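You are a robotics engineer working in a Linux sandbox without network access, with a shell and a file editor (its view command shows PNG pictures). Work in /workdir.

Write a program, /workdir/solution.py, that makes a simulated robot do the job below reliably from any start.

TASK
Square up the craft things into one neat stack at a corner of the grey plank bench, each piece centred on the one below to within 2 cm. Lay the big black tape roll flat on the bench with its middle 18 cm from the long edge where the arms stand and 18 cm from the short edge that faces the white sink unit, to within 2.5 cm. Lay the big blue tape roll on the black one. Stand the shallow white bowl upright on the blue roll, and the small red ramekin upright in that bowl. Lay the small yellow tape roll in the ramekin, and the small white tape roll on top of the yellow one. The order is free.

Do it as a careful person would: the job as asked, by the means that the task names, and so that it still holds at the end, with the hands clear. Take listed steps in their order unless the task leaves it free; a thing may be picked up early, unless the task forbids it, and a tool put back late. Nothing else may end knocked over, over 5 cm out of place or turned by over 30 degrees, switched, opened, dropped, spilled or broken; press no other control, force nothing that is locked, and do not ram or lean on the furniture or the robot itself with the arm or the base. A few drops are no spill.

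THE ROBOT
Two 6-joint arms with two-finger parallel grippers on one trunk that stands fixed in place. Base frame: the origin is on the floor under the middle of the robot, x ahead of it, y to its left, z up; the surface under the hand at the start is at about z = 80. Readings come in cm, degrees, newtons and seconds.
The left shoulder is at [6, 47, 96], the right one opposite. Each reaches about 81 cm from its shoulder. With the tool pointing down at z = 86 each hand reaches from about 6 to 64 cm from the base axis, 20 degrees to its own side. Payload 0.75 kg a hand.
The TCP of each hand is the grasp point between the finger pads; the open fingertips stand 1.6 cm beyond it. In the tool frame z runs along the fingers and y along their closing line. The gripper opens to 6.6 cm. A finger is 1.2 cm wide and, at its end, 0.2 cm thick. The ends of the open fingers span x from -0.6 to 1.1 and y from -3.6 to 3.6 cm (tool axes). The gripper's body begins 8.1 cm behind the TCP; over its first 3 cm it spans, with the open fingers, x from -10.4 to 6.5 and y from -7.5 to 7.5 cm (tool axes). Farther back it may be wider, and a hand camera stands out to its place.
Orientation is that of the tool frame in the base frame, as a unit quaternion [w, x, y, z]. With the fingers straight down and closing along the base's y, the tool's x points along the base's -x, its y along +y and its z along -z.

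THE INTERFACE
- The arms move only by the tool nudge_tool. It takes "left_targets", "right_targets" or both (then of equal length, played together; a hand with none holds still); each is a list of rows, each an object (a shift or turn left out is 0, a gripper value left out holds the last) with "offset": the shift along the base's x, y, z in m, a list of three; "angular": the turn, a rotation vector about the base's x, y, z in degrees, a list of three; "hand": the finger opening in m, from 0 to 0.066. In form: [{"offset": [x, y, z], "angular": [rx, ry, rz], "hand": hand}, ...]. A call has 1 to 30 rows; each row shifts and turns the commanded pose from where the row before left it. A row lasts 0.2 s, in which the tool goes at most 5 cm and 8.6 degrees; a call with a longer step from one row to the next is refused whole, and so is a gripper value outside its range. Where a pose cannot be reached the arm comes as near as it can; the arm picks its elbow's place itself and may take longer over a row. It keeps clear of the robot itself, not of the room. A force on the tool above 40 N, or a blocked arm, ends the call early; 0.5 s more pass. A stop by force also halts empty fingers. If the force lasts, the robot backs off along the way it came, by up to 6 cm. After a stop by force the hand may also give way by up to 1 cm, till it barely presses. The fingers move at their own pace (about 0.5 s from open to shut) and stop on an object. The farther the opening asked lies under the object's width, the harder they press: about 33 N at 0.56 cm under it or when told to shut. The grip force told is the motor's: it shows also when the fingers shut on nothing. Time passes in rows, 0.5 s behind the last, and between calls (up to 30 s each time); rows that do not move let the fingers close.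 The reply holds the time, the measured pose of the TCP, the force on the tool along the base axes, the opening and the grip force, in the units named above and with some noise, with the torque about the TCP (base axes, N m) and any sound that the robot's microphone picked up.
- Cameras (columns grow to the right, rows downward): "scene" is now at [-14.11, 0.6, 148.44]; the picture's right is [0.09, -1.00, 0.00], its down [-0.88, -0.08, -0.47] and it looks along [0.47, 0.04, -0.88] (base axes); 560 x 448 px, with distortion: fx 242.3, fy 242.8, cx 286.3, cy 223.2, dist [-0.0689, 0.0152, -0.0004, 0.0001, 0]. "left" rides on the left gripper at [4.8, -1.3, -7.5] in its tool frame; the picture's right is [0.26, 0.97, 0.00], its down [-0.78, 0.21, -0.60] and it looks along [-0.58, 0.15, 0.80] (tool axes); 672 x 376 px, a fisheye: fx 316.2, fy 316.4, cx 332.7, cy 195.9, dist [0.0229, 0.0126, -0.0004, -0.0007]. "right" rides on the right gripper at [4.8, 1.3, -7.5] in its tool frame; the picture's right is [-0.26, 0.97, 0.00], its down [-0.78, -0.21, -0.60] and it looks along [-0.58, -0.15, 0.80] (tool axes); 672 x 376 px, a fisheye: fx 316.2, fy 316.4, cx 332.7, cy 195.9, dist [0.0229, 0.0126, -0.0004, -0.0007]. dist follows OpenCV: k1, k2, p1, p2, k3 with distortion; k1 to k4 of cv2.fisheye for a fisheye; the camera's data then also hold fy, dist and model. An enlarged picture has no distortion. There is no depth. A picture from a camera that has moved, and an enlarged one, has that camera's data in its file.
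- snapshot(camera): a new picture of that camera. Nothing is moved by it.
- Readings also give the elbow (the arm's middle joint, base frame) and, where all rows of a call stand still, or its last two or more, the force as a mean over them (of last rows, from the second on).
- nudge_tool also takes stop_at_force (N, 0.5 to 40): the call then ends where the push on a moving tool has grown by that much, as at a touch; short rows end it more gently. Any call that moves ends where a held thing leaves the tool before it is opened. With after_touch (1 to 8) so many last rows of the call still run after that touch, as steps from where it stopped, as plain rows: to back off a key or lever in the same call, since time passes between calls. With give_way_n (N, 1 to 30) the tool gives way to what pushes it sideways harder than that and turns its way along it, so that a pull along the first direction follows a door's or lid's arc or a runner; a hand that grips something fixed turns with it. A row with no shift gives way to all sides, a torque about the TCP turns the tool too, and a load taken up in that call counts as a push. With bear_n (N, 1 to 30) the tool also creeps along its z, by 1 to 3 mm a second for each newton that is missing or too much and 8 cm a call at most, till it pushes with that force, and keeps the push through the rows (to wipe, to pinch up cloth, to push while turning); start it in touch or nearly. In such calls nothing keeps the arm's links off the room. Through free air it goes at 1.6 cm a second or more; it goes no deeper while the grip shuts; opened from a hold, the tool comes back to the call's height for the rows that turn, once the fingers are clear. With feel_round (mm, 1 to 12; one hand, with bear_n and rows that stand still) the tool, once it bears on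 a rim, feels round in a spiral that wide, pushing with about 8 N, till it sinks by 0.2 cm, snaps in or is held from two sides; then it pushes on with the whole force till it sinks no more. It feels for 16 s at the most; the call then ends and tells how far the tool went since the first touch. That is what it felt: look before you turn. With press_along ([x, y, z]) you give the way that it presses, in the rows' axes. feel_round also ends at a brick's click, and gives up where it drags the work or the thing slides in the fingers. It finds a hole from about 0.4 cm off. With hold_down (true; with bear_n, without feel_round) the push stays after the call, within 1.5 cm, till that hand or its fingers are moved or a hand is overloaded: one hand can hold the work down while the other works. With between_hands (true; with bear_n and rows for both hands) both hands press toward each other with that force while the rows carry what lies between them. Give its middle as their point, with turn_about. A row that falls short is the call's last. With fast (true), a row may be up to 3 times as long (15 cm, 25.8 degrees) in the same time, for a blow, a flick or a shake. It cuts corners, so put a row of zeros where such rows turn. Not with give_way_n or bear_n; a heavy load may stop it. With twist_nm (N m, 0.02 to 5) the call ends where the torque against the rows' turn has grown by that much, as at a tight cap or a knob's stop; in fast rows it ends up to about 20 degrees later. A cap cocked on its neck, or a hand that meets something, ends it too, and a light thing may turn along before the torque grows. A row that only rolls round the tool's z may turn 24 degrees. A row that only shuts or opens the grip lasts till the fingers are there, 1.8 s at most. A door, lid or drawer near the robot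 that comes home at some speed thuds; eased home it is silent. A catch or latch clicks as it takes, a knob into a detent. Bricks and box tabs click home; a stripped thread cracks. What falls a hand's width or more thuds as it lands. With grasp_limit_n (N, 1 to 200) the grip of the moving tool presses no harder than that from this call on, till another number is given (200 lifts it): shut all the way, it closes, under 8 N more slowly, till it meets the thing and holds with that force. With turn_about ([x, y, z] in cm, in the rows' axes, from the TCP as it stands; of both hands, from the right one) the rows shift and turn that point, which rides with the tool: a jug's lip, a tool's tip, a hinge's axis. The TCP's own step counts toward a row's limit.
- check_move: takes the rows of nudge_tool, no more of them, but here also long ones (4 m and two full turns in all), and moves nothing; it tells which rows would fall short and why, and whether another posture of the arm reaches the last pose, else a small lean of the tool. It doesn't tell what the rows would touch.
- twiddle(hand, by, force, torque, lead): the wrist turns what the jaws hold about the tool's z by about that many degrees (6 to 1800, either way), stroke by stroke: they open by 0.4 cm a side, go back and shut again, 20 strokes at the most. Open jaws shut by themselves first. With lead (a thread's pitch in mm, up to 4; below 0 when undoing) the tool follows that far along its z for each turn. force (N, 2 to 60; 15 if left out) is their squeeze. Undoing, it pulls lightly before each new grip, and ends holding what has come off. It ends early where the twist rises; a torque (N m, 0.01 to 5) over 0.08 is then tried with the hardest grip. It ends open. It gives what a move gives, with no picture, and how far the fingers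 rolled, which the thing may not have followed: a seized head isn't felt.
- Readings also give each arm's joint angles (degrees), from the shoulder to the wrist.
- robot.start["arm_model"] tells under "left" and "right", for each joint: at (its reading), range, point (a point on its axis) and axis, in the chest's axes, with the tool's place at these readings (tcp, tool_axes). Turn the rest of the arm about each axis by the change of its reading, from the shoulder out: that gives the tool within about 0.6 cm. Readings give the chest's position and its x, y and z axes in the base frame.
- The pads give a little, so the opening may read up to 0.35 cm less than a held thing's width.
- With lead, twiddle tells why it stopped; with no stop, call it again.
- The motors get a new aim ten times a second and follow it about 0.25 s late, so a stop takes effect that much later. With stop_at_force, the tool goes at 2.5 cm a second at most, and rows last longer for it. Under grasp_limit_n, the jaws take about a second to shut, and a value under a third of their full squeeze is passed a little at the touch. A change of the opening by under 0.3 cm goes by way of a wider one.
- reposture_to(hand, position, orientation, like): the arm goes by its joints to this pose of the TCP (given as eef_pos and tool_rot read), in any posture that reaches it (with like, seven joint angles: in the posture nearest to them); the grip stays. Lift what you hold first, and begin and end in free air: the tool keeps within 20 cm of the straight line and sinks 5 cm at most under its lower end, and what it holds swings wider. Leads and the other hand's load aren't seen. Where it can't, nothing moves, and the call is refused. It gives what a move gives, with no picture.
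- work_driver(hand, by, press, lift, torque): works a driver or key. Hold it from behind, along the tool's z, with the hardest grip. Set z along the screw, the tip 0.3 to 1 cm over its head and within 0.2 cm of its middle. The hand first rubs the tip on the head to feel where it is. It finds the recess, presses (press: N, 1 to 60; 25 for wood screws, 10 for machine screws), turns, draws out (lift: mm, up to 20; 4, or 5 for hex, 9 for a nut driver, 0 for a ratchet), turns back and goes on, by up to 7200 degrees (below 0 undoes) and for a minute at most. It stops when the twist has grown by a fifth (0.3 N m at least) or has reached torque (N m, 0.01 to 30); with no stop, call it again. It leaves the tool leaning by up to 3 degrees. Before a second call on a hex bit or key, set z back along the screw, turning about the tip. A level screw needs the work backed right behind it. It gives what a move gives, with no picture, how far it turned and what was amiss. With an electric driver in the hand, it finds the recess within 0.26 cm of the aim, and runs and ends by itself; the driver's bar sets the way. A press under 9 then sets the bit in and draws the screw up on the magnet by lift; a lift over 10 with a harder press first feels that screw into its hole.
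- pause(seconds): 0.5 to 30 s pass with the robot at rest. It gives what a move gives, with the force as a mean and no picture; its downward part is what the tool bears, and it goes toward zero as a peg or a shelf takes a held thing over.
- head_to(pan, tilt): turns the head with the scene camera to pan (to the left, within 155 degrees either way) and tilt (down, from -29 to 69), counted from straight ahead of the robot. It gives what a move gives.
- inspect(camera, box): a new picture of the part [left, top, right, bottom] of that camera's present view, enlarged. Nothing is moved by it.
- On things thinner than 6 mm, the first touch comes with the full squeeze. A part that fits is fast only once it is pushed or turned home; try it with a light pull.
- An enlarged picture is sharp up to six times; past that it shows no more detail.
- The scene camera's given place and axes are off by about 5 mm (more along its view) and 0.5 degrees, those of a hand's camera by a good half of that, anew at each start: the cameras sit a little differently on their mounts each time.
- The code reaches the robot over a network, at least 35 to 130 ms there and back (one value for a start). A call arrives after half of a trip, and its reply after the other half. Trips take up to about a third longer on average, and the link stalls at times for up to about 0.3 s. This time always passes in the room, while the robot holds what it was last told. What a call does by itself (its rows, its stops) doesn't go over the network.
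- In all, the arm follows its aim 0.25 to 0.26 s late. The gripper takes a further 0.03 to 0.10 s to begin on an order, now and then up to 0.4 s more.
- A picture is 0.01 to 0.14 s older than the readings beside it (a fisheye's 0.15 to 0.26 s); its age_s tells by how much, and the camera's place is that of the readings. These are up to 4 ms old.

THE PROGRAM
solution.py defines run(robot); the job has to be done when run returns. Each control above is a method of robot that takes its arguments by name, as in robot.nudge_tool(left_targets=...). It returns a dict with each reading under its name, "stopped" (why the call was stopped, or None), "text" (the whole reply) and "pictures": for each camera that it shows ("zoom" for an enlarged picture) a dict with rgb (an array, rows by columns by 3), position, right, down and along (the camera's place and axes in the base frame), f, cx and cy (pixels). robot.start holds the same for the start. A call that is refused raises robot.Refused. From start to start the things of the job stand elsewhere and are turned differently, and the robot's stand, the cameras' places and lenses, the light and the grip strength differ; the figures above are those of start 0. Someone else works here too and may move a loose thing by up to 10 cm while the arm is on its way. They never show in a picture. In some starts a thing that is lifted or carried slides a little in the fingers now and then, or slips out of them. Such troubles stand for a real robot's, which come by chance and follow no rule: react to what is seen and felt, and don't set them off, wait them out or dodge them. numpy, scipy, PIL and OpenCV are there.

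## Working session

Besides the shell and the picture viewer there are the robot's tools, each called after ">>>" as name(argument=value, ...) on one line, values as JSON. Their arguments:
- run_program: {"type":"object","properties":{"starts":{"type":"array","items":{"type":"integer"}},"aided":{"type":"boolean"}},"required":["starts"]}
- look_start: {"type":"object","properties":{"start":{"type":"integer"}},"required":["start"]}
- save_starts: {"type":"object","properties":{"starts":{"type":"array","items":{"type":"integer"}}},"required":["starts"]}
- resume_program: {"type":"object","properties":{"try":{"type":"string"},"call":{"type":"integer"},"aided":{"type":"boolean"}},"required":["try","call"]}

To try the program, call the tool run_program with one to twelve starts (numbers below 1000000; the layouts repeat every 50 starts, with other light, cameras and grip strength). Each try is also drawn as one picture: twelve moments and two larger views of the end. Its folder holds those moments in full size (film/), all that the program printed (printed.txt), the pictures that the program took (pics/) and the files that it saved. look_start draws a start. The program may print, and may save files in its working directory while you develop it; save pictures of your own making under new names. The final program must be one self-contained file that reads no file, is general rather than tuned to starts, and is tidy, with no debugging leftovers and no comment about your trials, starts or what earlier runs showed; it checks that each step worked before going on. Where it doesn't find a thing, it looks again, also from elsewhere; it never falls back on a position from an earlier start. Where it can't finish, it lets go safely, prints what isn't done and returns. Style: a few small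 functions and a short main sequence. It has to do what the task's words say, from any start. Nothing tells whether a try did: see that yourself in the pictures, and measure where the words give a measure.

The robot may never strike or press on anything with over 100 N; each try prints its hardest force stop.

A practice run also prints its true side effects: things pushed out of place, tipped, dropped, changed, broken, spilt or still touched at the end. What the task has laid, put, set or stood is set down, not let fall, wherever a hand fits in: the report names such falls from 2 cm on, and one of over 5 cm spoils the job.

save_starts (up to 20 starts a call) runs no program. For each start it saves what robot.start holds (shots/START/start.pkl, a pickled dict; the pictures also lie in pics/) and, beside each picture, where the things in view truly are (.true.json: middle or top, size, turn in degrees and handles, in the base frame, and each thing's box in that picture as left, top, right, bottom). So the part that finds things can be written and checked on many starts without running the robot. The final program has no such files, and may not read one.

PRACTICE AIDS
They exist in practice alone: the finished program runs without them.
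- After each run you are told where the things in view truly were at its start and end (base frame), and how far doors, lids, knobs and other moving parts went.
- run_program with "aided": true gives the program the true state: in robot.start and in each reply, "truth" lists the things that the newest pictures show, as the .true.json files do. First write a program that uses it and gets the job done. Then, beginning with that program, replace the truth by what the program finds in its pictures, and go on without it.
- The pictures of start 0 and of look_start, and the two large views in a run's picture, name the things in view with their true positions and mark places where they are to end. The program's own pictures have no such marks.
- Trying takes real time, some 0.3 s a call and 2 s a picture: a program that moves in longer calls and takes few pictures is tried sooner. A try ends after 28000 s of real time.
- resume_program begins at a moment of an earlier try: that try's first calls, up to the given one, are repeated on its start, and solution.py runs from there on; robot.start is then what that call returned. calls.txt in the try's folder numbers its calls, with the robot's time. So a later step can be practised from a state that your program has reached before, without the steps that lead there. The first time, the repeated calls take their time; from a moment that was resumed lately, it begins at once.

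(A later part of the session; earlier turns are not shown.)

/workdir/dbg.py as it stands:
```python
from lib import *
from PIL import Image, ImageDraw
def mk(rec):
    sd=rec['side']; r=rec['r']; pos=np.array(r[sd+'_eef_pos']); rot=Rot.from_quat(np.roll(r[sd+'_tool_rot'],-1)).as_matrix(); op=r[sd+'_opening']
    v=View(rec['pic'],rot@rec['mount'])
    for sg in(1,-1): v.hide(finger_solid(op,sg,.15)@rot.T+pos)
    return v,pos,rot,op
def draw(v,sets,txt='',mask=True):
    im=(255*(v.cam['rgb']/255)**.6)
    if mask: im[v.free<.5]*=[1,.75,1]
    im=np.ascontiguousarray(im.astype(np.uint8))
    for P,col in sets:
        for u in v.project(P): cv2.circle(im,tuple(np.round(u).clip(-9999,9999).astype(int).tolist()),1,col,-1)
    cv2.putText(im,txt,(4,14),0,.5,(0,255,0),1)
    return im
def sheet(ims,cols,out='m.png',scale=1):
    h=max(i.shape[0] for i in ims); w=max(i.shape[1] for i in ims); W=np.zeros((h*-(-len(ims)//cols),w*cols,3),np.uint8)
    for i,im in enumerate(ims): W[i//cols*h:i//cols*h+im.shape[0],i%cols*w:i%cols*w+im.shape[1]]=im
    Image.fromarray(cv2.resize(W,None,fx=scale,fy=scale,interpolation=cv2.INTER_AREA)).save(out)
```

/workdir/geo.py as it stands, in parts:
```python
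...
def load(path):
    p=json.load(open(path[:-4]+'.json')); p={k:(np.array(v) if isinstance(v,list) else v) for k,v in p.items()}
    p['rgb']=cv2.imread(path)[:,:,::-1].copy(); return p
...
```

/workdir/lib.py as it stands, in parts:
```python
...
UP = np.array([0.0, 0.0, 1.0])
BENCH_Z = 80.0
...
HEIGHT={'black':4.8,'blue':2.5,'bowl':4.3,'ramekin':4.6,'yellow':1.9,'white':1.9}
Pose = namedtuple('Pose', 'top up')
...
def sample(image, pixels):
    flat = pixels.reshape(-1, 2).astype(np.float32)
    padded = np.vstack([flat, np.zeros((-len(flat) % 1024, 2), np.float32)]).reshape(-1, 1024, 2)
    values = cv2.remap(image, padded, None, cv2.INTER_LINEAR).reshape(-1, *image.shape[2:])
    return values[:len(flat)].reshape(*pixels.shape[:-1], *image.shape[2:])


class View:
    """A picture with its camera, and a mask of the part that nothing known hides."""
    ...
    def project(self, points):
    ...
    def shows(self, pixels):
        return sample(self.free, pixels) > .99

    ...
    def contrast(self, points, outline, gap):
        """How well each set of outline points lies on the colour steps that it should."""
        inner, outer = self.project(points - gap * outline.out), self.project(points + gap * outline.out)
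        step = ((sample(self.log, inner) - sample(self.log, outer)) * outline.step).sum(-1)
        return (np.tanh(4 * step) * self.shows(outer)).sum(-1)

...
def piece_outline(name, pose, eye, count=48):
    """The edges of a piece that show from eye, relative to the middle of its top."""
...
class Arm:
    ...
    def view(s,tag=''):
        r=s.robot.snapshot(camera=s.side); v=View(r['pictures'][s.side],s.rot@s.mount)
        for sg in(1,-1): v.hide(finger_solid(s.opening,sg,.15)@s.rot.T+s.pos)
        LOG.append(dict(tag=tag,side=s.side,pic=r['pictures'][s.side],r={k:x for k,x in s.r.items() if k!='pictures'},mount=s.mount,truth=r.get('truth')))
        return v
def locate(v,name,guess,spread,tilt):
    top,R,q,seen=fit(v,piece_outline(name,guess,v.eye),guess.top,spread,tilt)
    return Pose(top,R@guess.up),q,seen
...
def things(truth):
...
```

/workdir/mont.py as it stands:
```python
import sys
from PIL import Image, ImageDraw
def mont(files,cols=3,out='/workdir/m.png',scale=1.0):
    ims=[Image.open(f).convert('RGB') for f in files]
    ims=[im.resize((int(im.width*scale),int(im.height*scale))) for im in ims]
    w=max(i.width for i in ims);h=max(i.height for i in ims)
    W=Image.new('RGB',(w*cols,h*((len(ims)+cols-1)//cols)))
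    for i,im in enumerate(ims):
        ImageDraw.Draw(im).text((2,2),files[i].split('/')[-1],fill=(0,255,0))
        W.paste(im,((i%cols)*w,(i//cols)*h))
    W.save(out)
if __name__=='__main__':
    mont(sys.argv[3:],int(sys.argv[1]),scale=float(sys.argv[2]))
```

>>> run_program(starts=[100,101,102,103,104,105,106,107,108,109,110,111], aided=true)

```text
start 100: the program ran to its end; ended at 12 s after 9 calls; force stops 0; side effects: none; picture: runs/012_start100/film.png
truly, at the start (base frame, cm): duct tape middle [33.2, 4.2, 82.4], turned 131.0 degrees; bench top top [62.5, 52.0, 80.0], turned -90.0 degrees; masking tape middle [54.5, -22.4, 81.2], turned -2.0 degrees; shallow bowl middle [53.2, 24.1, 82.2], turned -1.0 degrees; ramekin middle [58.7, -5.5, 82.3], turned -38.0 degrees; dish top [53.2, 24.1, 80.5], turned -1.0 degrees; insulating tape middle [32.9, 25.5, 80.9], turned 161.0 degrees; ramekin top [58.7, -5.5, 80.8], turned -38.0 degrees; insulating tape middle [33.1, -24.1, 80.9], turned -68.0 degrees
truly, at the end (base frame, cm): duct tape middle [33.2, 4.2, 82.4], turned 131.0 degrees; bench top top [62.5, 52.0, 80.0], turned -90.0 degrees; masking tape middle [54.5, -22.4, 81.2], turned -2.0 degrees; shallow bowl middle [53.2, 24.1, 82.2], turned -1.0 degrees; ramekin middle [58.7, -5.5, 82.3], turned -38.0 degrees; dish top [53.2, 24.1, 80.5], turned -1.0 degrees; insulating tape middle [32.9, 25.5, 80.9], turned 161.0 degrees; ramekin top [58.7, -5.5, 80.8], turned -38.0 degrees; insulating tape middle [33.1, -24.1, 80.9], turned -68.0 degrees

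start 101: the program ran to its end; ended at 12 s after 9 calls; force stops 0; side effects: none; picture: runs/012_start101/film.png
truly, at the start (base frame, cm): duct tape middle [42.4, 6.1, 82.4], turned -179.0 degrees; bench top top [62.5, 62.0, 80.0], turned -90.0 degrees; masking tape middle [57.5, -11.1, 81.2], turned -41.0 degrees; shallow bowl middle [55.2, 22.2, 82.2], turned 80.0 degrees; ramekin middle [63.7, 4.5, 82.3], turned -46.0 degrees; dish top [55.2, 22.2, 80.5], turned 80.0 degrees; insulating tape middle [23.7, 20.8, 80.9], turned -112.0 degrees; ramekin top [63.7, 4.5, 80.8], turned -46.0 degrees; insulating tape middle [38.1, -12.4, 80.9], turned 172.0 degrees
truly, at the end (base frame, cm): duct tape middle [42.4, 6.1, 82.4], turned -179.0 degrees; bench top top [62.5, 62.0, 80.0], turned -90.0 degrees; masking tape middle [57.5, -11.1, 81.2], turned -41.0 degrees; shallow bowl middle [55.2, 22.2, 82.2], turned 80.0 degrees; ramekin middle [63.7, 4.5, 82.3], turned -46.0 degrees; dish top [55.2, 22.2, 80.5], turned 80.0 degrees; insulating tape middle [23.7, 20.8, 80.9], turned -112.0 degrees; insulating tape middle [38.1, -12.4, 80.9], turned 172.0 degrees

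start 102: the program ran to its end; ended at 12 s after 9 calls; force stops 0; side effects: none; picture: runs/012_start102/film.png
truly, at the start (base frame, cm): duct tape middle [25.9, -14.3, 82.4], turned 179.0 degrees; masking tape middle [65.3, -34.9, 81.2], turned 103.0 degrees; shallow bowl middle [57.4, 5.2, 82.2], turned -71.0 degrees; ramekin middle [70.3, -21.1, 82.3], turned 2.0 degrees; dish top [57.4, 5.2, 80.5], turned -71.0 degrees; insulating tape middle [34.8, 3.7, 80.9], turned 172.0 degrees; insulating tape middle [35.9, -36.2, 80.9], turned 155.0 degrees
truly, at the end (base frame, cm): duct tape middle [25.9, -14.3, 82.4], turned 179.0 degrees; bench top top [62.5, 37.0, 80.0], turned -90.0 degrees; masking tape middle [65.3, -34.9, 81.2], turned 103.0 degrees; shallow bowl middle [57.4, 5.2, 82.2], turned -71.0 degrees; ramekin middle [70.3, -21.1, 82.3], turned 2.0 degrees; dish top [57.4, 5.2, 80.5], turned -71.0 degrees; insulating tape middle [34.8, 3.7, 80.9], turned 172.0 degrees; insulating tape middle [35.9, -36.2, 80.9], turned 155.0 degrees; whole plastic bottle middle [55.7, 45.0, 83.1], turned 180.0 degrees

start 103: the program ran to its end; ended at 11 s after 9 calls; force stops 0; side effects: none; picture: runs/012_start103/film.png
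truly, at the start (base frame, cm): duct tape middle [32.4, -2.3, 82.4], turned -9.0 degrees; bench top top [62.5, 47.0, 80.0], turned -90.0 degrees; masking tape middle [58.3, -23.3, 81.2], turned 161.0 degrees; shallow bowl middle [57.3, 9.1, 82.2], turned -16.0 degrees; ramekin middle [63.5, -7.9, 82.3], turned -76.0 degrees; dish top [57.3, 9.1, 80.5], turned -16.0 degrees; insulating tape middle [42.9, 15.6, 80.9], turned 112.0 degrees; insulating tape middle [28.3, -29.9, 80.9], turned -177.0 degrees
truly, at the end (base frame, cm): duct tape middle [32.4, -2.3, 82.4], turned -9.0 degrees; bench top top [62.5, 47.0, 80.0], turned -90.0 degrees; masking tape middle [58.3, -23.3, 81.2], turned 161.0 degrees; shallow bowl middle [57.3, 9.1, 82.2], turned -16.0 degrees; ramekin middle [63.5, -7.9, 82.3], turned -76.0 degrees; dish top [57.3, 9.1, 80.5], turned -16.0 degrees; insulating tape middle [42.9, 15.6, 80.9], turned 112.0 degrees; insulating tape middle [28.3, -29.9, 80.9], turned -177.0 degrees

start 104: the program ran to its end; ended at 12 s after 9 calls; force stops 0; side effects: none; picture: runs/012_start104/film.png
truly, at the start (base frame, cm): duct tape middle [36.0, 14.0, 82.4], turned -90.0 degrees; bench top top [62.5, 62.0, 80.0], turned -90.0 degrees; masking tape middle [55.2, -10.3, 81.2], turned 88.0 degrees; shallow bowl middle [64.1, 24.3, 82.2], turned 53.0 degrees; ramekin middle [57.5, 4.6, 82.3], turned -112.0 degrees; dish top [64.1, 24.3, 80.5], turned 53.0 degrees; insulating tape middle [31.5, 30.4, 80.9], turned 9.0 degrees; ramekin top [57.5, 4.6, 80.8], turned -112.0 degrees; insulating tape middle [38.4, -14.4, 80.9], turned 161.0 degrees
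truly, at the end (base frame, cm): duct tape middle [36.0, 14.0, 82.4], turned -90.0 degrees; bench top top [62.5, 62.0, 80.0], turned -90.0 degrees; masking tape middle [55.2, -10.3, 81.2], turned 88.0 degrees; shallow bowl middle [64.1, 24.3, 82.2], turned 53.0 degrees; ramekin middle [57.5, 4.6, 82.3], turned -112.0 degrees; dish top [64.1, 24.3, 80.5], turned 53.0 degrees; insulating tape middle [31.5, 30.4, 80.9], turned 9.0 degrees; ramekin top [57.5, 4.6, 80.8], turned -112.0 degrees; insulating tape middle [38.4, -14.4, 80.9], turned 161.0 degrees

start 105: the program ran to its end; ended at 13 s after 9 calls; force stops 0; side effects: none; picture: runs/012_start105/film.png
truly, at the start (base frame, cm): duct tape middle [30.0, 10.0, 82.4], turned 61.0 degrees; bench top top [67.5, 57.0, 80.0], turned -90.0 degrees; masking tape middle [62.6, -18.6, 81.2], turned -88.0 degrees; shallow bowl middle [69.8, 17.7, 82.2], turned 3.0 degrees; ramekin middle [61.8, 2.8, 82.3], turned -1.0 degrees; dish top [69.8, 17.7, 80.5], turned 3.0 degrees; insulating tape middle [30.7, 32.2, 80.9], turned -52.0 degrees; insulating tape middle [42.8, -18.5, 80.9], turned -176.0 degrees
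truly, at the end (base frame, cm): duct tape middle [30.0, 10.0, 82.4], turned 61.0 degrees; bench top top [67.5, 57.0, 80.0], turned -90.0 degrees; masking tape middle [62.6, -18.6, 81.2], turned -88.0 degrees; shallow bowl middle [69.8, 17.7, 82.2], turned 3.0 degrees; ramekin middle [61.8, 2.8, 82.3], turned -1.0 degrees; dish top [69.8, 17.7, 80.5], turned 3.0 degrees; insulating tape middle [30.7, 32.2, 80.9], turned -52.0 degrees; ramekin top [61.8, 2.8, 80.8], turned -1.0 degrees; insulating tape middle [42.8, -18.5, 80.9], turned -176.0 degrees

start 106: the program ran to its end; ended at 11 s after 9 calls; force stops 0; side effects: none; picture: runs/012_start106/film.png
truly, at the start (base frame, cm): duct tape middle [29.1, -20.8, 82.4], turned -162.0 degrees; masking tape middle [61.3, -36.8, 81.2], turned 171.0 degrees; shallow bowl middle [49.4, 5.9, 82.2], turned -175.0 degrees; ramekin middle [69.5, -18.2, 82.3], turned -141.0 degrees; dish top [49.4, 5.9, 80.5], turned -175.0 degrees; insulating tape middle [28.5, 0.5, 80.9], turned -78.0 degrees; ramekin top [69.5, -18.2, 80.8], turned -141.0 degrees; insulating tape middle [30.1, -39.2, 80.9], turned 23.0 degrees
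truly, at the end (base frame, cm): duct tape middle [29.1, -20.8, 82.4], turned -162.0 degrees; bench top top [62.5, 37.0, 80.0], turned -90.0 degrees; masking tape middle [61.3, -36.8, 81.2], turned 171.0 degrees; shallow bowl middle [49.4, 5.9, 82.2], turned -175.0 degrees; ramekin middle [69.5, -18.2, 82.3], turned -141.0 degrees; dish top [49.4, 5.9, 80.5], turned -175.0 degrees; insulating tape middle [28.5, 0.5, 80.9], turned -78.0 degrees; insulating tape middle [30.1, -39.2, 80.9], turned 23.0 degrees; whole plastic bottle middle [55.7, 44.9, 83.1], turned 180.0 degrees; bottle cap middle [50.0, 64.0, 80.7], turned -90.0 degrees

start 107: the program ran to its end; ended at 12 s after 9 calls; force stops 0; side effects: none; picture: runs/012_start107/film.png
truly, at the start (base frame, cm): duct tape middle [34.8, 15.1, 82.4], turned -157.0 degrees; bench top top [62.5, 62.0, 80.0], turned -90.0 degrees; masking tape middle [53.2, -11.3, 81.2], turned -86.0 degrees; shallow bowl middle [54.9, 31.2, 82.2], turned 83.0 degrees; ramekin middle [53.8, 2.5, 82.3], turned -163.0 degrees; dish top [54.9, 31.2, 80.5], turned 83.0 degrees; insulating tape middle [40.5, 28.3, 80.9], turned 71.0 degrees; ramekin top [53.8, 2.5, 80.8], turned -163.0 degrees; insulating tape middle [30.2, -14.7, 80.9], turned 39.0 degrees
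truly, at the end (base frame, cm): duct tape middle [34.8, 15.1, 82.4], turned -157.0 degrees; bench top top [62.5, 62.0, 80.0], turned -90.0 degrees; masking tape middle [53.2, -11.3, 81.2], turned -86.0 degrees; shallow bowl middle [54.9, 31.2, 82.2], turned 83.0 degrees; ramekin middle [53.8, 2.5, 82.3], turned -163.0 degrees; dish top [54.9, 31.2, 80.5], turned 83.0 degrees; insulating tape middle [40.5, 28.3, 80.9], turned 71.0 degrees; ramekin top [53.8, 2.5, 80.8], turned -163.0 degrees; insulating tape middle [30.2, -14.7, 80.9], turned 39.0 degrees

start 108: the program ran to its end; ended at 12 s after 9 calls; force stops 0; side effects: none; picture: runs/012_start108/film.png
truly, at the start (base frame, cm): duct tape middle [42.5, 15.1, 82.4], turned -100.0 degrees; bench top top [62.5, 62.0, 80.0], turned -90.0 degrees; masking tape middle [54.5, -11.9, 81.2], turned -108.0 degrees; shallow bowl middle [48.2, 35.1, 82.2], turned 93.0 degrees; ramekin middle [58.2, 15.4, 82.3], turned 144.0 degrees; dish top [48.2, 35.1, 80.5], turned 93.0 degrees; insulating tape middle [25.5, 28.9, 80.9], turned 164.0 degrees; ramekin top [58.2, 15.4, 80.8], turned 144.0 degrees; insulating tape middle [33.3, -13.4, 80.9], turned 85.0 degrees
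truly, at the end (base frame, cm): duct tape middle [42.5, 15.1, 82.4], turned -100.0 degrees; bench top top [62.5, 62.0, 80.0], turned -90.0 degrees; masking tape middle [54.5, -11.9, 81.2], turned -108.0 degrees; shallow bowl middle [48.2, 35.1, 82.2], turned 93.0 degrees; ramekin middle [58.2, 15.4, 82.3], turned 144.0 degrees; dish top [48.2, 35.1, 80.5], turned 93.0 degrees; insulating tape middle [25.5, 28.9, 80.9], turned 164.0 degrees; ramekin top [58.2, 15.4, 80.8], turned 144.0 degrees; insulating tape middle [33.3, -13.4, 80.9], turned 85.0 degrees

start 109: the program ran to its end; ended at 12 s after 9 calls; force stops 0; side effects: none; picture: runs/012_start109/film.png
truly, at the start (base frame, cm): duct tape middle [36.0, 4.0, 82.4], turned -90.0 degrees; bench top top [62.5, 52.0, 80.0], turned -90.0 degrees; masking tape middle [64.5, -18.4, 81.2], turned 128.0 degrees; shallow bowl middle [57.8, 18.8, 82.2], turned 97.0 degrees; ramekin middle [53.6, -0.1, 82.3], turned 61.0 degrees; dish top [57.8, 18.8, 80.5], turned 97.0 degrees; insulating tape middle [35.4, 30.5, 80.9], turned 117.0 degrees; ramekin top [53.6, -0.1, 80.8], turned 61.0 degrees; insulating tape middle [26.8, -22.7, 80.9], turned -23.0 degrees
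truly, at the end (base frame, cm): duct tape middle [36.0, 4.0, 82.4], turned -90.0 degrees; bench top top [62.5, 52.0, 80.0], turned -90.0 degrees; masking tape middle [64.5, -18.4, 81.2], turned 128.0 degrees; shallow bowl middle [57.8, 18.8, 82.2], turned 97.0 degrees; ramekin middle [53.6, -0.1, 82.3], turned 61.0 degrees; dish top [57.8, 18.8, 80.5], turned 97.0 degrees; insulating tape middle [35.4, 30.5, 80.9], turned 117.0 degrees; ramekin top [53.6, -0.1, 80.8], turned 61.0 degrees; insulating tape middle [26.8, -22.7, 80.9], turned -23.0 degrees

start 110: the program ran to its end; ended at 12 s after 9 calls; force stops 0; side effects: none; picture: runs/012_start110/film.png
truly, at the start (base frame, cm): duct tape middle [30.0, 13.7, 82.4], turned 70.0 degrees; bench top top [62.5, 57.0, 80.0], turned -90.0 degrees; masking tape middle [53.1, -12.8, 81.2], turned 80.0 degrees; shallow bowl middle [65.4, 18.5, 82.2], turned 98.0 degrees; ramekin middle [59.1, 1.4, 82.3], turned 169.0 degrees; dish top [65.4, 18.5, 80.5], turned 98.0 degrees; insulating tape middle [45.6, 29.6, 80.9], turned -67.0 degrees; ramekin top [59.1, 1.4, 80.8], turned 169.0 degrees; insulating tape middle [38.5, -19.2, 80.9], turned 83.0 degrees
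truly, at the end (base frame, cm): duct tape middle [30.0, 13.7, 82.4], turned 70.0 degrees; bench top top [62.5, 57.0, 80.0], turned -90.0 degrees; masking tape middle [53.1, -12.8, 81.2], turned 80.0 degrees; shallow bowl middle [65.4, 18.5, 82.2], turned 98.0 degrees; ramekin middle [59.1, 1.4, 82.3], turned 169.0 degrees; dish top [65.4, 18.5, 80.5], turned 98.0 degrees; insulating tape middle [45.6, 29.6, 80.9], turned -67.0 degrees; ramekin top [59.1, 1.4, 80.8], turned 169.0 degrees; insulating tape middle [38.5, -19.2, 80.9], turned 83.0 degrees

start 111: the program ran to its end; ended at 12 s after 9 calls; force stops 0; side effects: none; picture: runs/012_start111/film.png
truly, at the start (base frame, cm): duct tape middle [37.5, 8.7, 82.4], turned 166.0 degrees; bench top top [62.5, 57.0, 80.0], turned -90.0 degrees; masking tape middle [66.6, -14.0, 81.2], turned -86.0 degrees; shallow bowl middle [50.4, 25.9, 82.2], turned 79.0 degrees; ramekin middle [63.8, 9.6, 82.3], turned 48.0 degrees; dish top [50.4, 25.9, 80.5], turned 79.0 degrees; insulating tape middle [35.4, 26.7, 80.9], turned 4.0 degrees; insulating tape middle [52.2, -18.3, 80.9], turned 4.0 degrees
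truly, at the end (base frame, cm): duct tape middle [37.5, 8.7, 82.4], turned 166.0 degrees; bench top top [62.5, 57.0, 80.0], turned -90.0 degrees; masking tape middle [66.6, -14.0, 81.2], turned -86.0 degrees; shallow bowl middle [50.4, 25.9, 82.2], turned 79.0 degrees; ramekin middle [63.8, 9.6, 82.3], turned 48.0 degrees; dish top [50.4, 25.9, 80.5], turned 79.0 degrees; insulating tape middle [35.4, 26.7, 80.9], turned 4.0 degrees; insulating tape middle [52.2, -18.3, 80.9], turned 4.0 degrees
```

```bash
cd /workdir; python3 mont.py 4 0.85 runs/012_start1*/pics/*zoom.png
```

```text
(no output)
```

View /workdir/m.png

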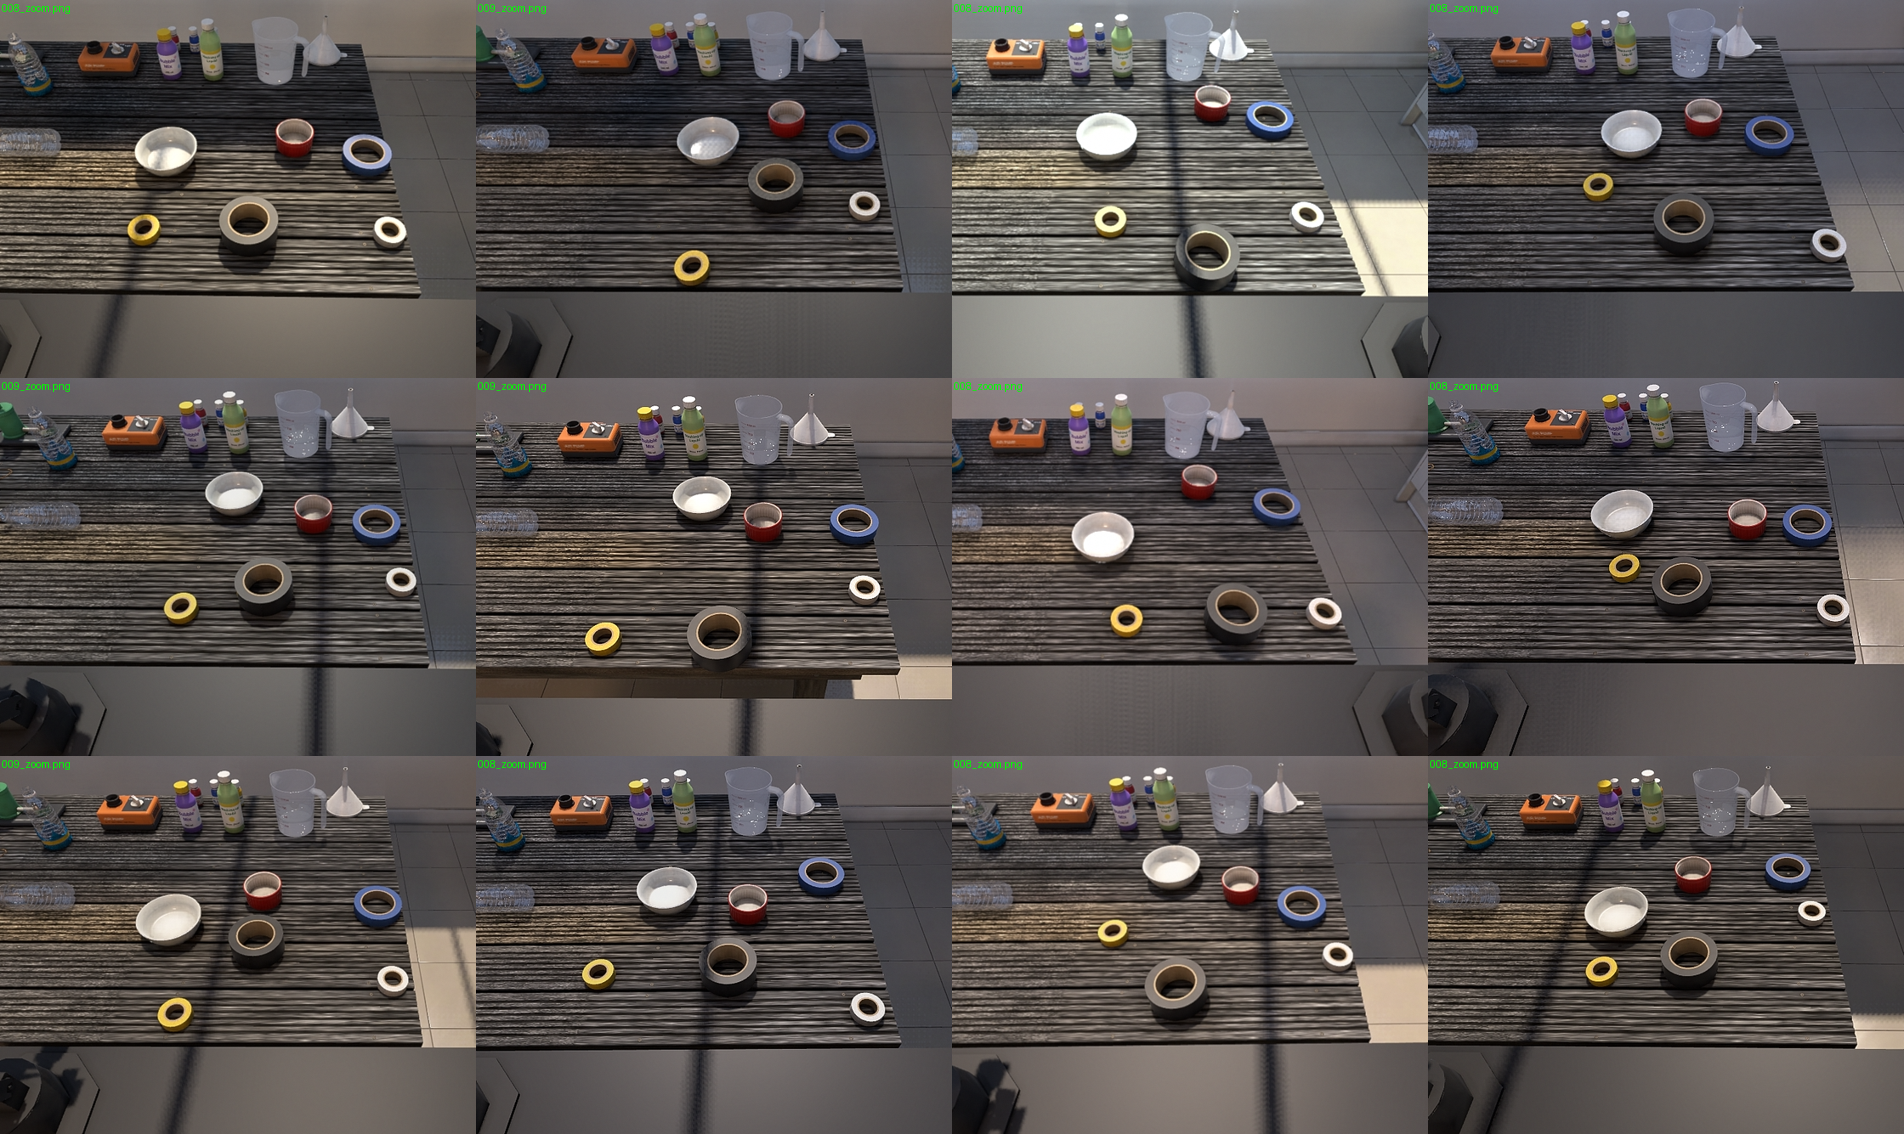

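```bash
cd /workdir; cat > t3.py <<'EOF'
from dbg import *
import glob
ims=[]
for f in sorted(glob.glob('runs/012_*/log.pkl'))[:12]:
    L=pickle.load(open(f,'rb')); v=View(L[1]['pic']); c=L[1]['corner']
    xs=np.arange(26,-8,-.08); ys=np.arange(28,-8,-.08)
    X=c+np.stack(np.broadcast_arrays(xs[:,None],ys[None],0),-1)
    im=sample(v.image,v.project(X)); im=(255*(im/255)**.6).astype(np.uint8)
    im[int(26/.08),::8]=(255,0,0); im[::8,int(28/.08)]=(255,0,0)
    ims.append(im)
sheet(ims,4)
EOF
python3 t3.py
```

```text
(no output)
```

View /workdir/m.png

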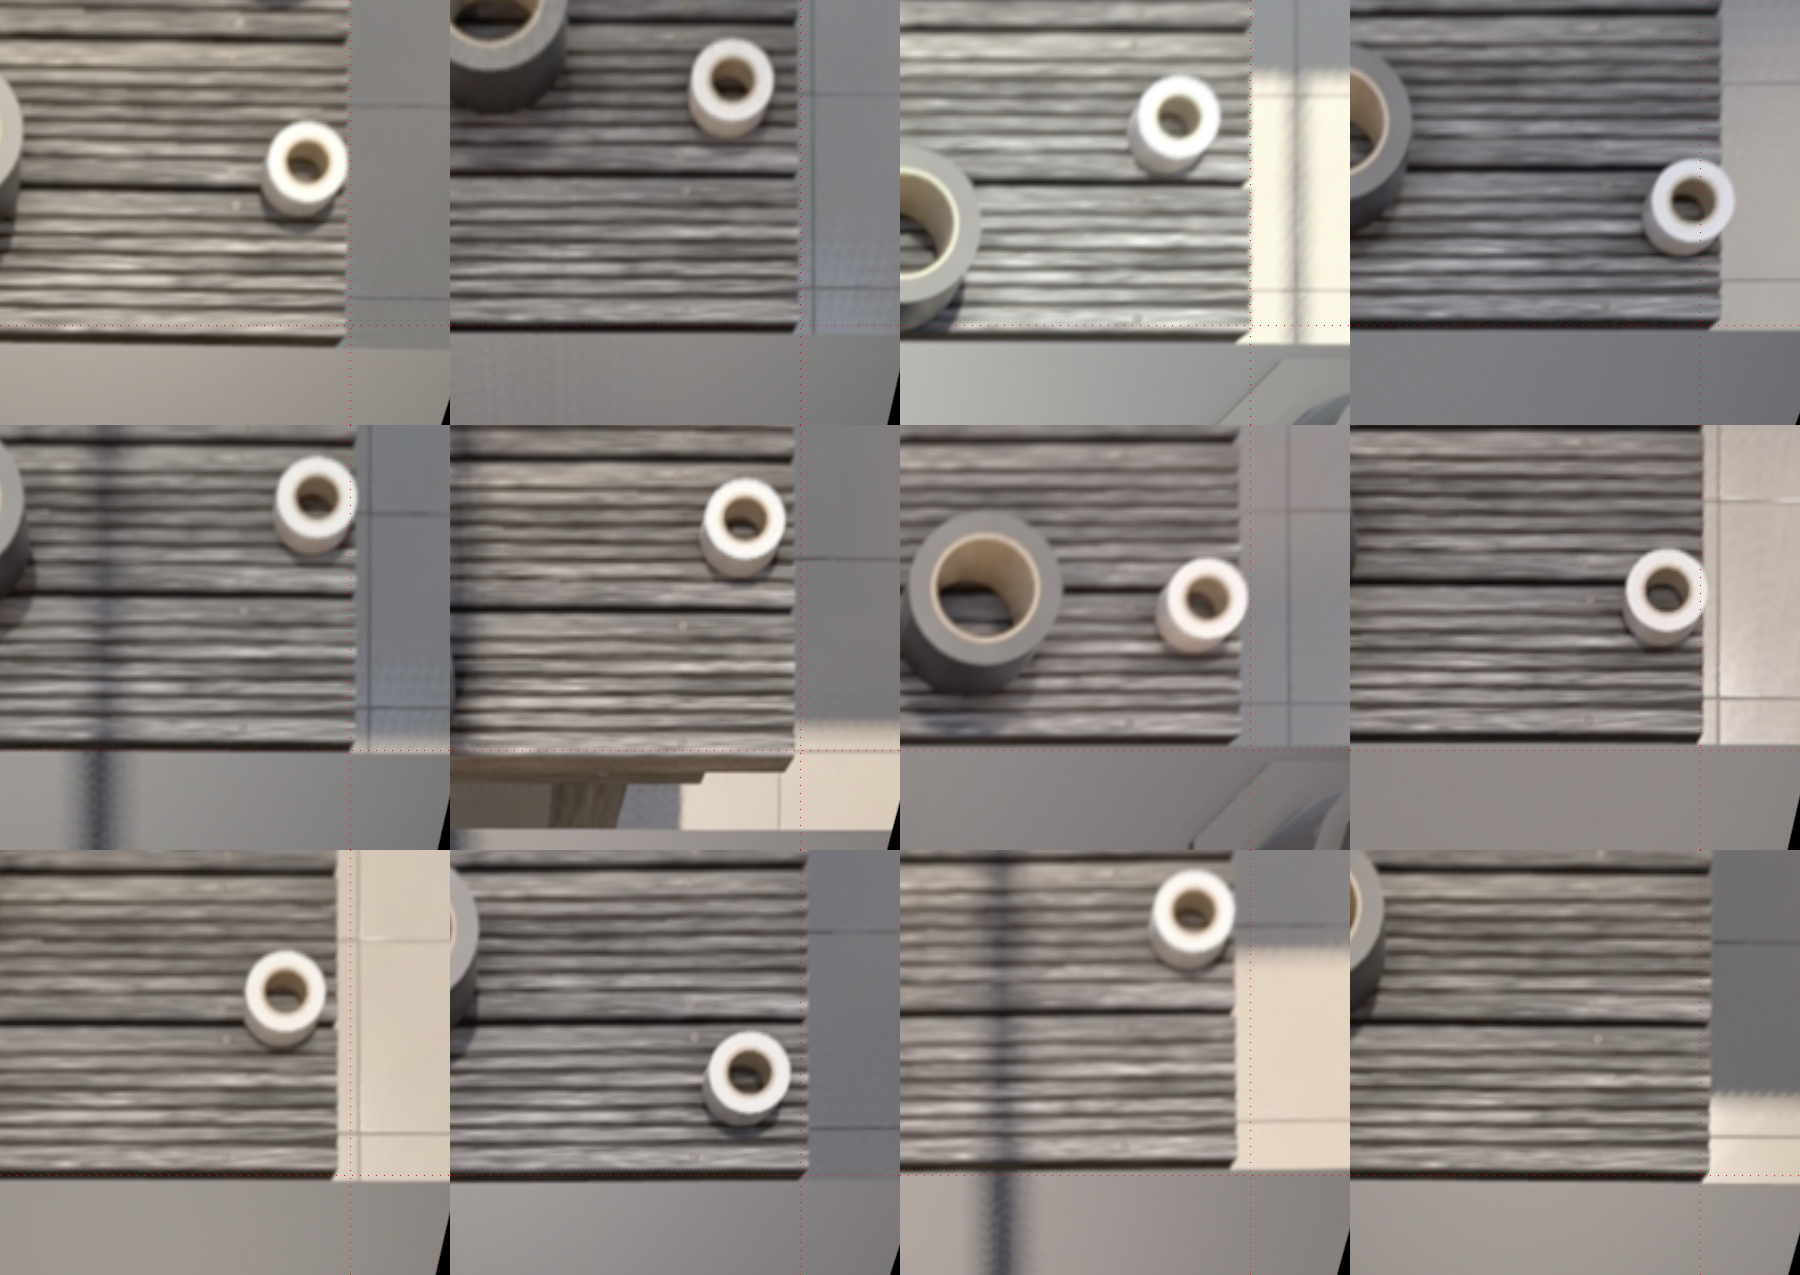

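```bash
cd /workdir; cat > t4.py <<'EOF'
from dbg import *
import glob,time
from scipy.ndimage import uniform_filter1d
def plane(xs,ys,z): return np.stack(np.broadcast_arrays(xs[:,None],ys[None],z),-1)
def find_corner(view,xs,ys):
    pixels=view.project(plane(xs,ys,BENCH_Z)); shade=sample(view.log,pixels).mean(-1)
    ridge=abs(shade-uniform_filter1d(shade,7,0))*view.shows(pixels)
    grain=np.minimum(uniform_filter1d(ridge,5,0)/np.percentile(ridge,75),1)-.5
    beyond=grain[::-1,::-1].cumsum(0).cumsum(1)[::-1,::-1]
    i,j=np.unravel_index(beyond.argmax(),beyond.shape)
    profile=np.median(shade[:,j+10:j+170],axis=1)
    i=max(range(max(i-5,4),i+18),key=lambda k:profile[k:k+4].mean()-profile[k-4:k].mean())
    profile=grain[i+10:i+170].mean(0)
    j=max(range(max(j-10,8),j+11),key=lambda k:profile[k:k+8].mean()-profile[k-8:k].mean())
    return np.array([xs[i]-.1,ys[j]-.1,BENCH_Z]),grain
FACE={'black':4.9,'blue':4.8,'bowl':6.3,'ramekin':4.3,'yellow':2.55,'white':2.55}
def tint(v,name,p):
    a=np.arange(24)[:,None]*np.pi/12; u=v.project(p.top+FACE[name]*np.c_[np.cos(a),np.sin(a),0*a]); c=np.median(sample(v.log,u),0)
    return c[0]-c[2],c[0]-c[1]
def search(v,name,xs,ys):
    tops=plane(xs,ys,80+HEIGHT[name]).reshape(-1,3); o=piece_outline(name,Pose(tops.mean(0),UP),v.eye,20)
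    sc=np.hstack([v.contrast(t[:,None]+o.points,o,.25) for t in np.array_split(tops,20)])/len(o.points); out=[]
    for k in range(3):
        t=tops[sc.argmax()]; s0=sc.max(); sc[np.linalg.norm(tops-t,axis=1)<4]=-9
        p,q,seen=locate(v,name,Pose(t,UP),(.8,.8,1),2); out.append((p,q,s0))
    return out
if __name__=='__main__':
  ims=[];E={k:[] for k in HEIGHT}
  for f in sorted(glob.glob('runs/012_*/log.pkl'))[:12]:
    L=pickle.load(open(f,'rb')); v0=View(L[0]['pic']); v=View(L[1]['pic']); c=L[1]['corner']; T=things(L[1]['truth'])
    c0,g=find_corner(v0,np.arange(10,70,.2),np.arange(-60,30,.2)); c1,_=find_corner(v,np.arange(c0[0]-8,c0[0]+45,.2),np.arange(c0[1]-6,c0[1]+45,.2))
    t0=time.time(); R={k:search(v,k,c1[0]+np.arange(0,62,.4),c1[1]+np.arange(0,70,.4)) for k in HEIGHT}
    D=[];txt=''
    for k,r in R.items():
        for p,q,s0 in r:
            d=p.top-T[k]
            if np.linalg.norm(d)<3: D.append(d-d[2]*(p.top-v.eye)/(p.top-v.eye)[2]*1); E[k].append((1,q,s0,*tint(v,k,p),d[2],np.degrees(np.arccos(p.up[2]))))
            else: E[k].append((0,q,s0,*tint(v,k,p),0,0))
    D=np.array(D); print(len(D),'corner',c0[:2]-c1[:2],(c1-c)[:2],'pieces',D.mean(0)[:2],'z',np.array([[e[5] for e in E[k] if e[0]][-1] for k in E]),'%.1fs'%(time.time()-t0))
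  for k,e in E.items():
    e=np.array(e); print(k,'true min',e[e[:,0]>0].min(0)[1:],'max',e[e[:,0]>0].max(0)[1:]); w=e[e[:,0]==0]; print('   false',w[np.argsort(-w[:,1])[[0,1,11,12]],1:5].round(2).tolist())
EOF
python3 t4.py
```

```text
Traceback (most recent call last):
  File "/workdir/t4.py", line 39, in <module>
    D=np.array(D); print(len(D),'corner',c0[:2]-c1[:2],(c1-c)[:2],'pieces',D.mean(0)[:2],'z',np.array([[e[5] for e in E[k] if e[0]][-1] for k in E]),'%.1fs'%(time.time()-t0))
                                                                                                       ~~~~~~~~~~~~~~~~~~~~~~~~~~~~^^^^
IndexError: list index out of range
```

```bash
cd /workdir; cat > t5.py <<'EOF'
from t4 import *
ims=[]
for f in sorted(glob.glob('runs/012_*/log.pkl'))[:12]:
    L=pickle.load(open(f,'rb')); v0=View(L[0]['pic']); v=View(L[1]['pic']); c=L[1]['corner']; T=things(L[1]['truth'])
    c0,g=find_corner(v0,np.arange(10,70,.2),np.arange(-60,30,.2)); c1,g1=find_corner(v,np.arange(c0[0]-8,c0[0]+45,.2),np.arange(c0[1]-6,c0[1]+45,.2))
    print(c0-c,c1-c); ims.append(np.dstack([np.uint8(255*(g[::-1,::-1]+.5))]*3))
sheet(ims,4)
EOF
python3 t5.py
```

```text
[-0.5  0.1  0. ] [-0.6  0.2  0. ]
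[0.3 0.1 0. ] [0.4 0.2 0. ]
[-0.3  0.1  0. ] [-0.4  0.   0. ]
[ 0.5 -1.5  0. ] [ 0.6 -1.6  0. ]
[ 0.9 -0.5  0. ] [ 0.8 -0.4  0. ]
[-0.5  0.5  0. ] [-0.4  0.6  0. ]
[1.3 0.9 0. ] [1.2 1.  0. ]
[ 1.5 -0.1  0. ] [ 1.6 -0.2  0. ]
[0.5 1.1 0. ] [0.6 1.2 0. ]
[ 0.5 -0.7  0. ] [ 0.4 -0.6  0. ]
[1.3 1.3 0. ] [1.2 1.4 0. ]
[ 0.5 -0.9  0. ] [ 0.6 -0.8  0. ]
```

View /workdir/m.png

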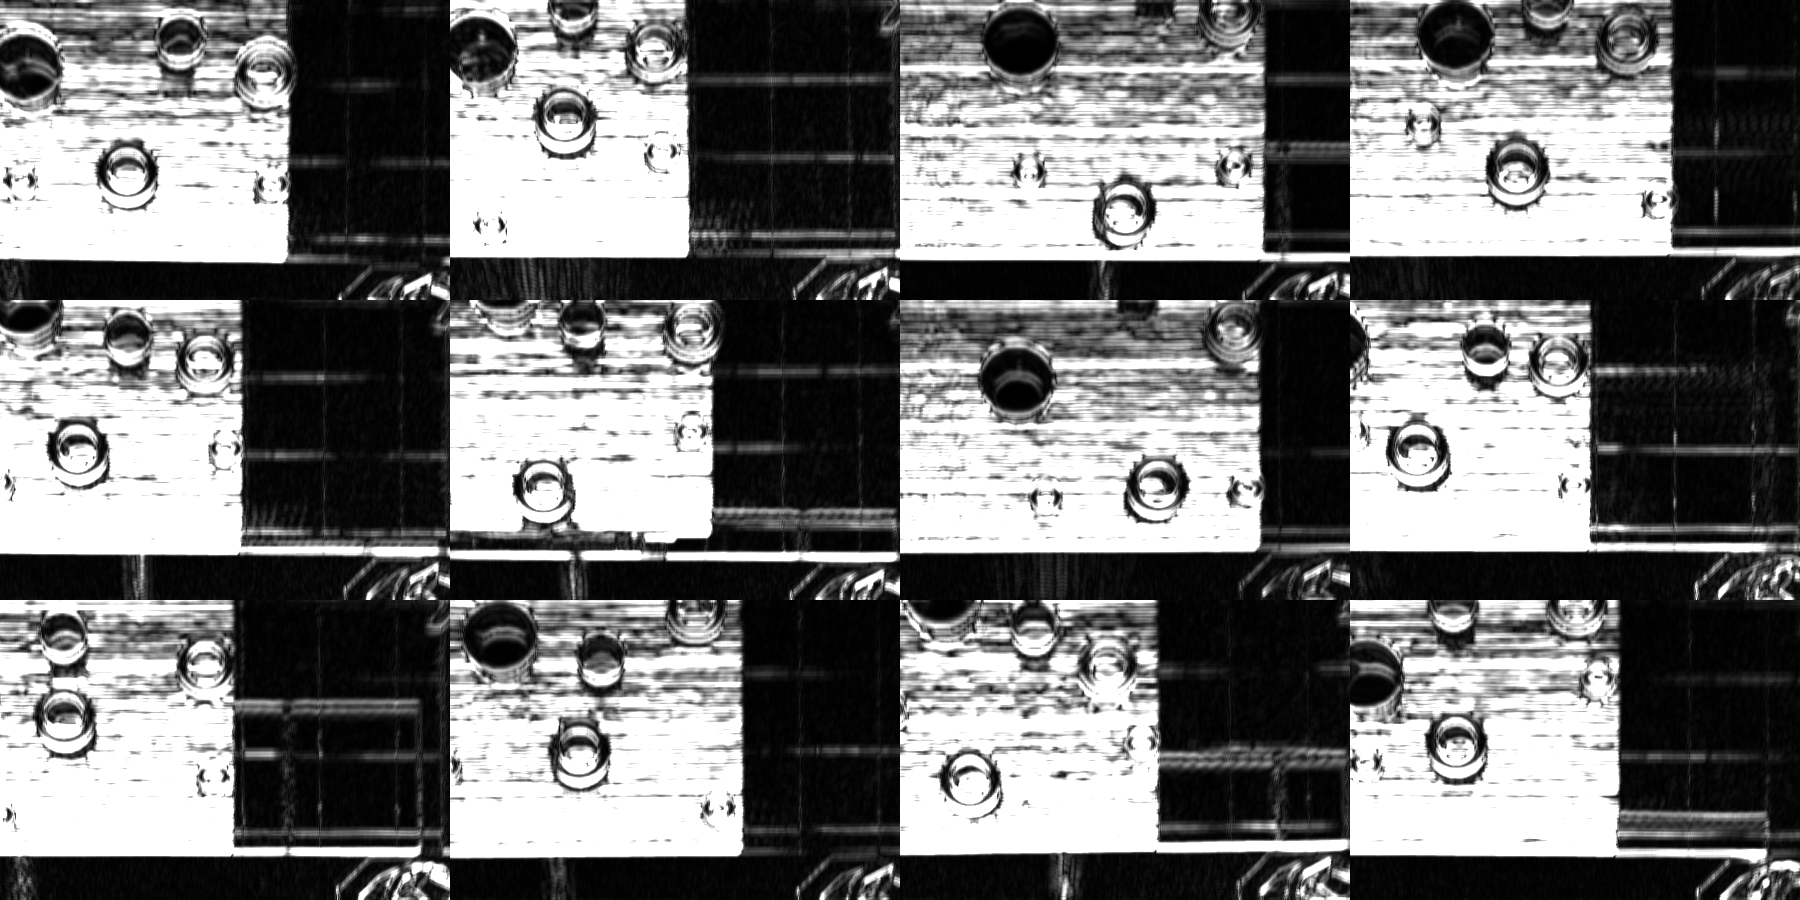

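```bash
cd /workdir; sed -i 's/np.array(\[\[e\[5\] for e in E\[k\] if e\[0\]\]\[-1\] for k in E\])/np.array([([e[5] for e in E[k][-3:] if e[0]]+[9])[0] for k in E])/; s/e=np.array(e); print/e=np.array(e); (e[:,0]>0).any() and print/' t4.py; python3 t4.py
```

```text
5 corner [ 0.1 -0.1] [-0.6  0.2] pieces [-1.   -0.22] z [-0.07 -0.64  0.07  9.   -0.65 -0.14] 2.5s
5 corner [-0.1 -0.1] [0.4 0.2] pieces [0.19 0.35] z [0.75 0.28 1.38 9.   1.05 0.99] 2.3s
5 corner [0.1 0.1] [-0.4  0. ] pieces [-0.48  0.1 ] z [0.69 0.27 1.32 9.   0.53 0.62] 2.2s
5 corner [-0.1  0.1] [ 0.6 -1.6] pieces [ 0.81 -1.15] z [1.44 1.17 1.83 9.   0.59 1.69] 2.1s
5 corner [ 0.1 -0.1] [ 0.8 -0.4] pieces [ 0.53 -0.63] z [ 0.22 -0.25  0.47  9.   -0.11  0.05] 2.1s
5 corner [-0.1 -0.1] [-0.4  0.6] pieces [-0.76  0.37] z [ 0.17 -0.36  0.08  9.   -0.22  0.04] 2.1s
5 corner [ 0.1 -0.1] [1.2 1. ] pieces [0.62 0.49] z [-0.43 -0.89 -0.01  9.   -0.66  0.  ] 2.0s
5 corner [-0.1  0.1] [ 1.6 -0.2] pieces [1.76 0.18] z [1.44 0.98 1.76 9.   0.34 0.83] 1.9s
6 corner [-0.1 -0.1] [0.6 1.2] pieces [0.12 0.77] z [-0.06 -0.48  0.15  2.06 -0.24 -0.12] 1.9s
5 corner [ 0.1 -0.1] [ 0.4 -0.6] pieces [ 0.32 -0.32] z [0.52 0.52 0.9  9.   0.09 0.8 ] 1.9s
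5 corner [ 0.1 -0.1] [1.2 1.4] pieces [0.98 1.34] z [ 0.38  0.11  1.1   9.   -0.2   0.17] 1.9s
5 corner [-0.1 -0.1] [ 0.6 -0.8] pieces [ 0.34 -0.86] z [ 0.49  0.23  0.56  9.   -0.13  0.13] 2.1s
black true min [ 0.97  0.7  -0.03  0.   -0.43  0.26] max [1.   0.88 0.16 0.08 1.44 1.17]
   false [[0.99, 0.87, -0.66, -0.2], [0.99, 0.85, -0.45, -0.13], [0.89, 0.78, -0.21, -0.04], [0.47, 0.26, 0.62, 0.55]]
blue true min [ 0.99  0.88 -0.66 -0.22 -0.89  0.11] max [ 1.    0.94 -0.21 -0.04  1.17  1.19]
   false [[0.81, 0.47, 0.08, 0.07], [0.8, 0.58, 0.13, 0.08], [0.63, 0.55, 0.08, 0.06], [0.31, 0.26, 0.19, 0.14]]
bowl true min [ 0.98  0.78 -0.06 -0.01 -0.01  0.06] max [1.   0.99 0.12 0.05 1.83 0.83]
   false [[0.61, 0.43, -0.24, -0.07], [0.6, 0.46, 0.09, 0.07], [0.44, 0.4, 0.09, 0.01], [0.43, 0.44, 0.14, 0.08]]
ramekin true min [1.   0.42 0.36 0.28 2.06 2.  ] max [1.   0.42 0.36 0.28 2.06 2.  ]
   false [[1.0, 0.44, 0.5, 0.38], [1.0, 0.47, 0.25, 0.28], [0.99, 0.37, 0.31, 0.28], [0.97, 0.37, 0.21, 0.25]]
yellow true min [ 0.65  0.83  0.23 -0.   -0.66  0.11] max [0.77 0.98 1.03 0.19 1.05 1.21]
   false [[0.71, 0.79, 0.08, 0.04], [0.7, 0.81, 0.04, 0.03], [0.63, 0.7, 0.0, -0.0], [0.43, 0.36, 0.07, 0.02]]
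white true min [ 0.67  0.93 -0.06 -0.   -0.14  0.09] max [0.85 0.99 0.09 0.05 1.69 0.65]
   false [[0.67, 0.72, 1.03, 0.19], [0.67, 0.73, 0.89, 0.17], [0.65, 0.85, 0.23, -0.0], [0.55, 0.41, 0.01, 0.05]]
```

```bash
cd /workdir; cat > t6.py <<'EOF'
from t4 import *
ims=[]
for f in sorted(glob.glob('runs/012_*/log.pkl'))[:6]:
    L=pickle.load(open(f,'rb')); v=View(L[1]['pic']); T=things(L[1]['truth'])
    for k in ('ramekin','yellow','white'):
        p,q,s=locate(v,k,Pose(T[k],UP),(2,2,.05),1); u=v.project(p.top).astype(int); 
        im=cv2.resize(v.cam['rgb'][u[1]-25:u[1]+35,u[0]-30:u[0]+30],None,fx=5,fy=5,interpolation=cv2.INTER_CUBIC)
        for w in v.project(piece_outline(k,p,v.eye,24).points+p.top): cv2.circle(im,tuple(((w-u+[30.5,25.5])*5).astype(int).tolist()),1,(0,255,0),-1)
        ims.append(im)
sheet(ims,6)
EOF
python3 t6.py
```

```text
(no output)
```

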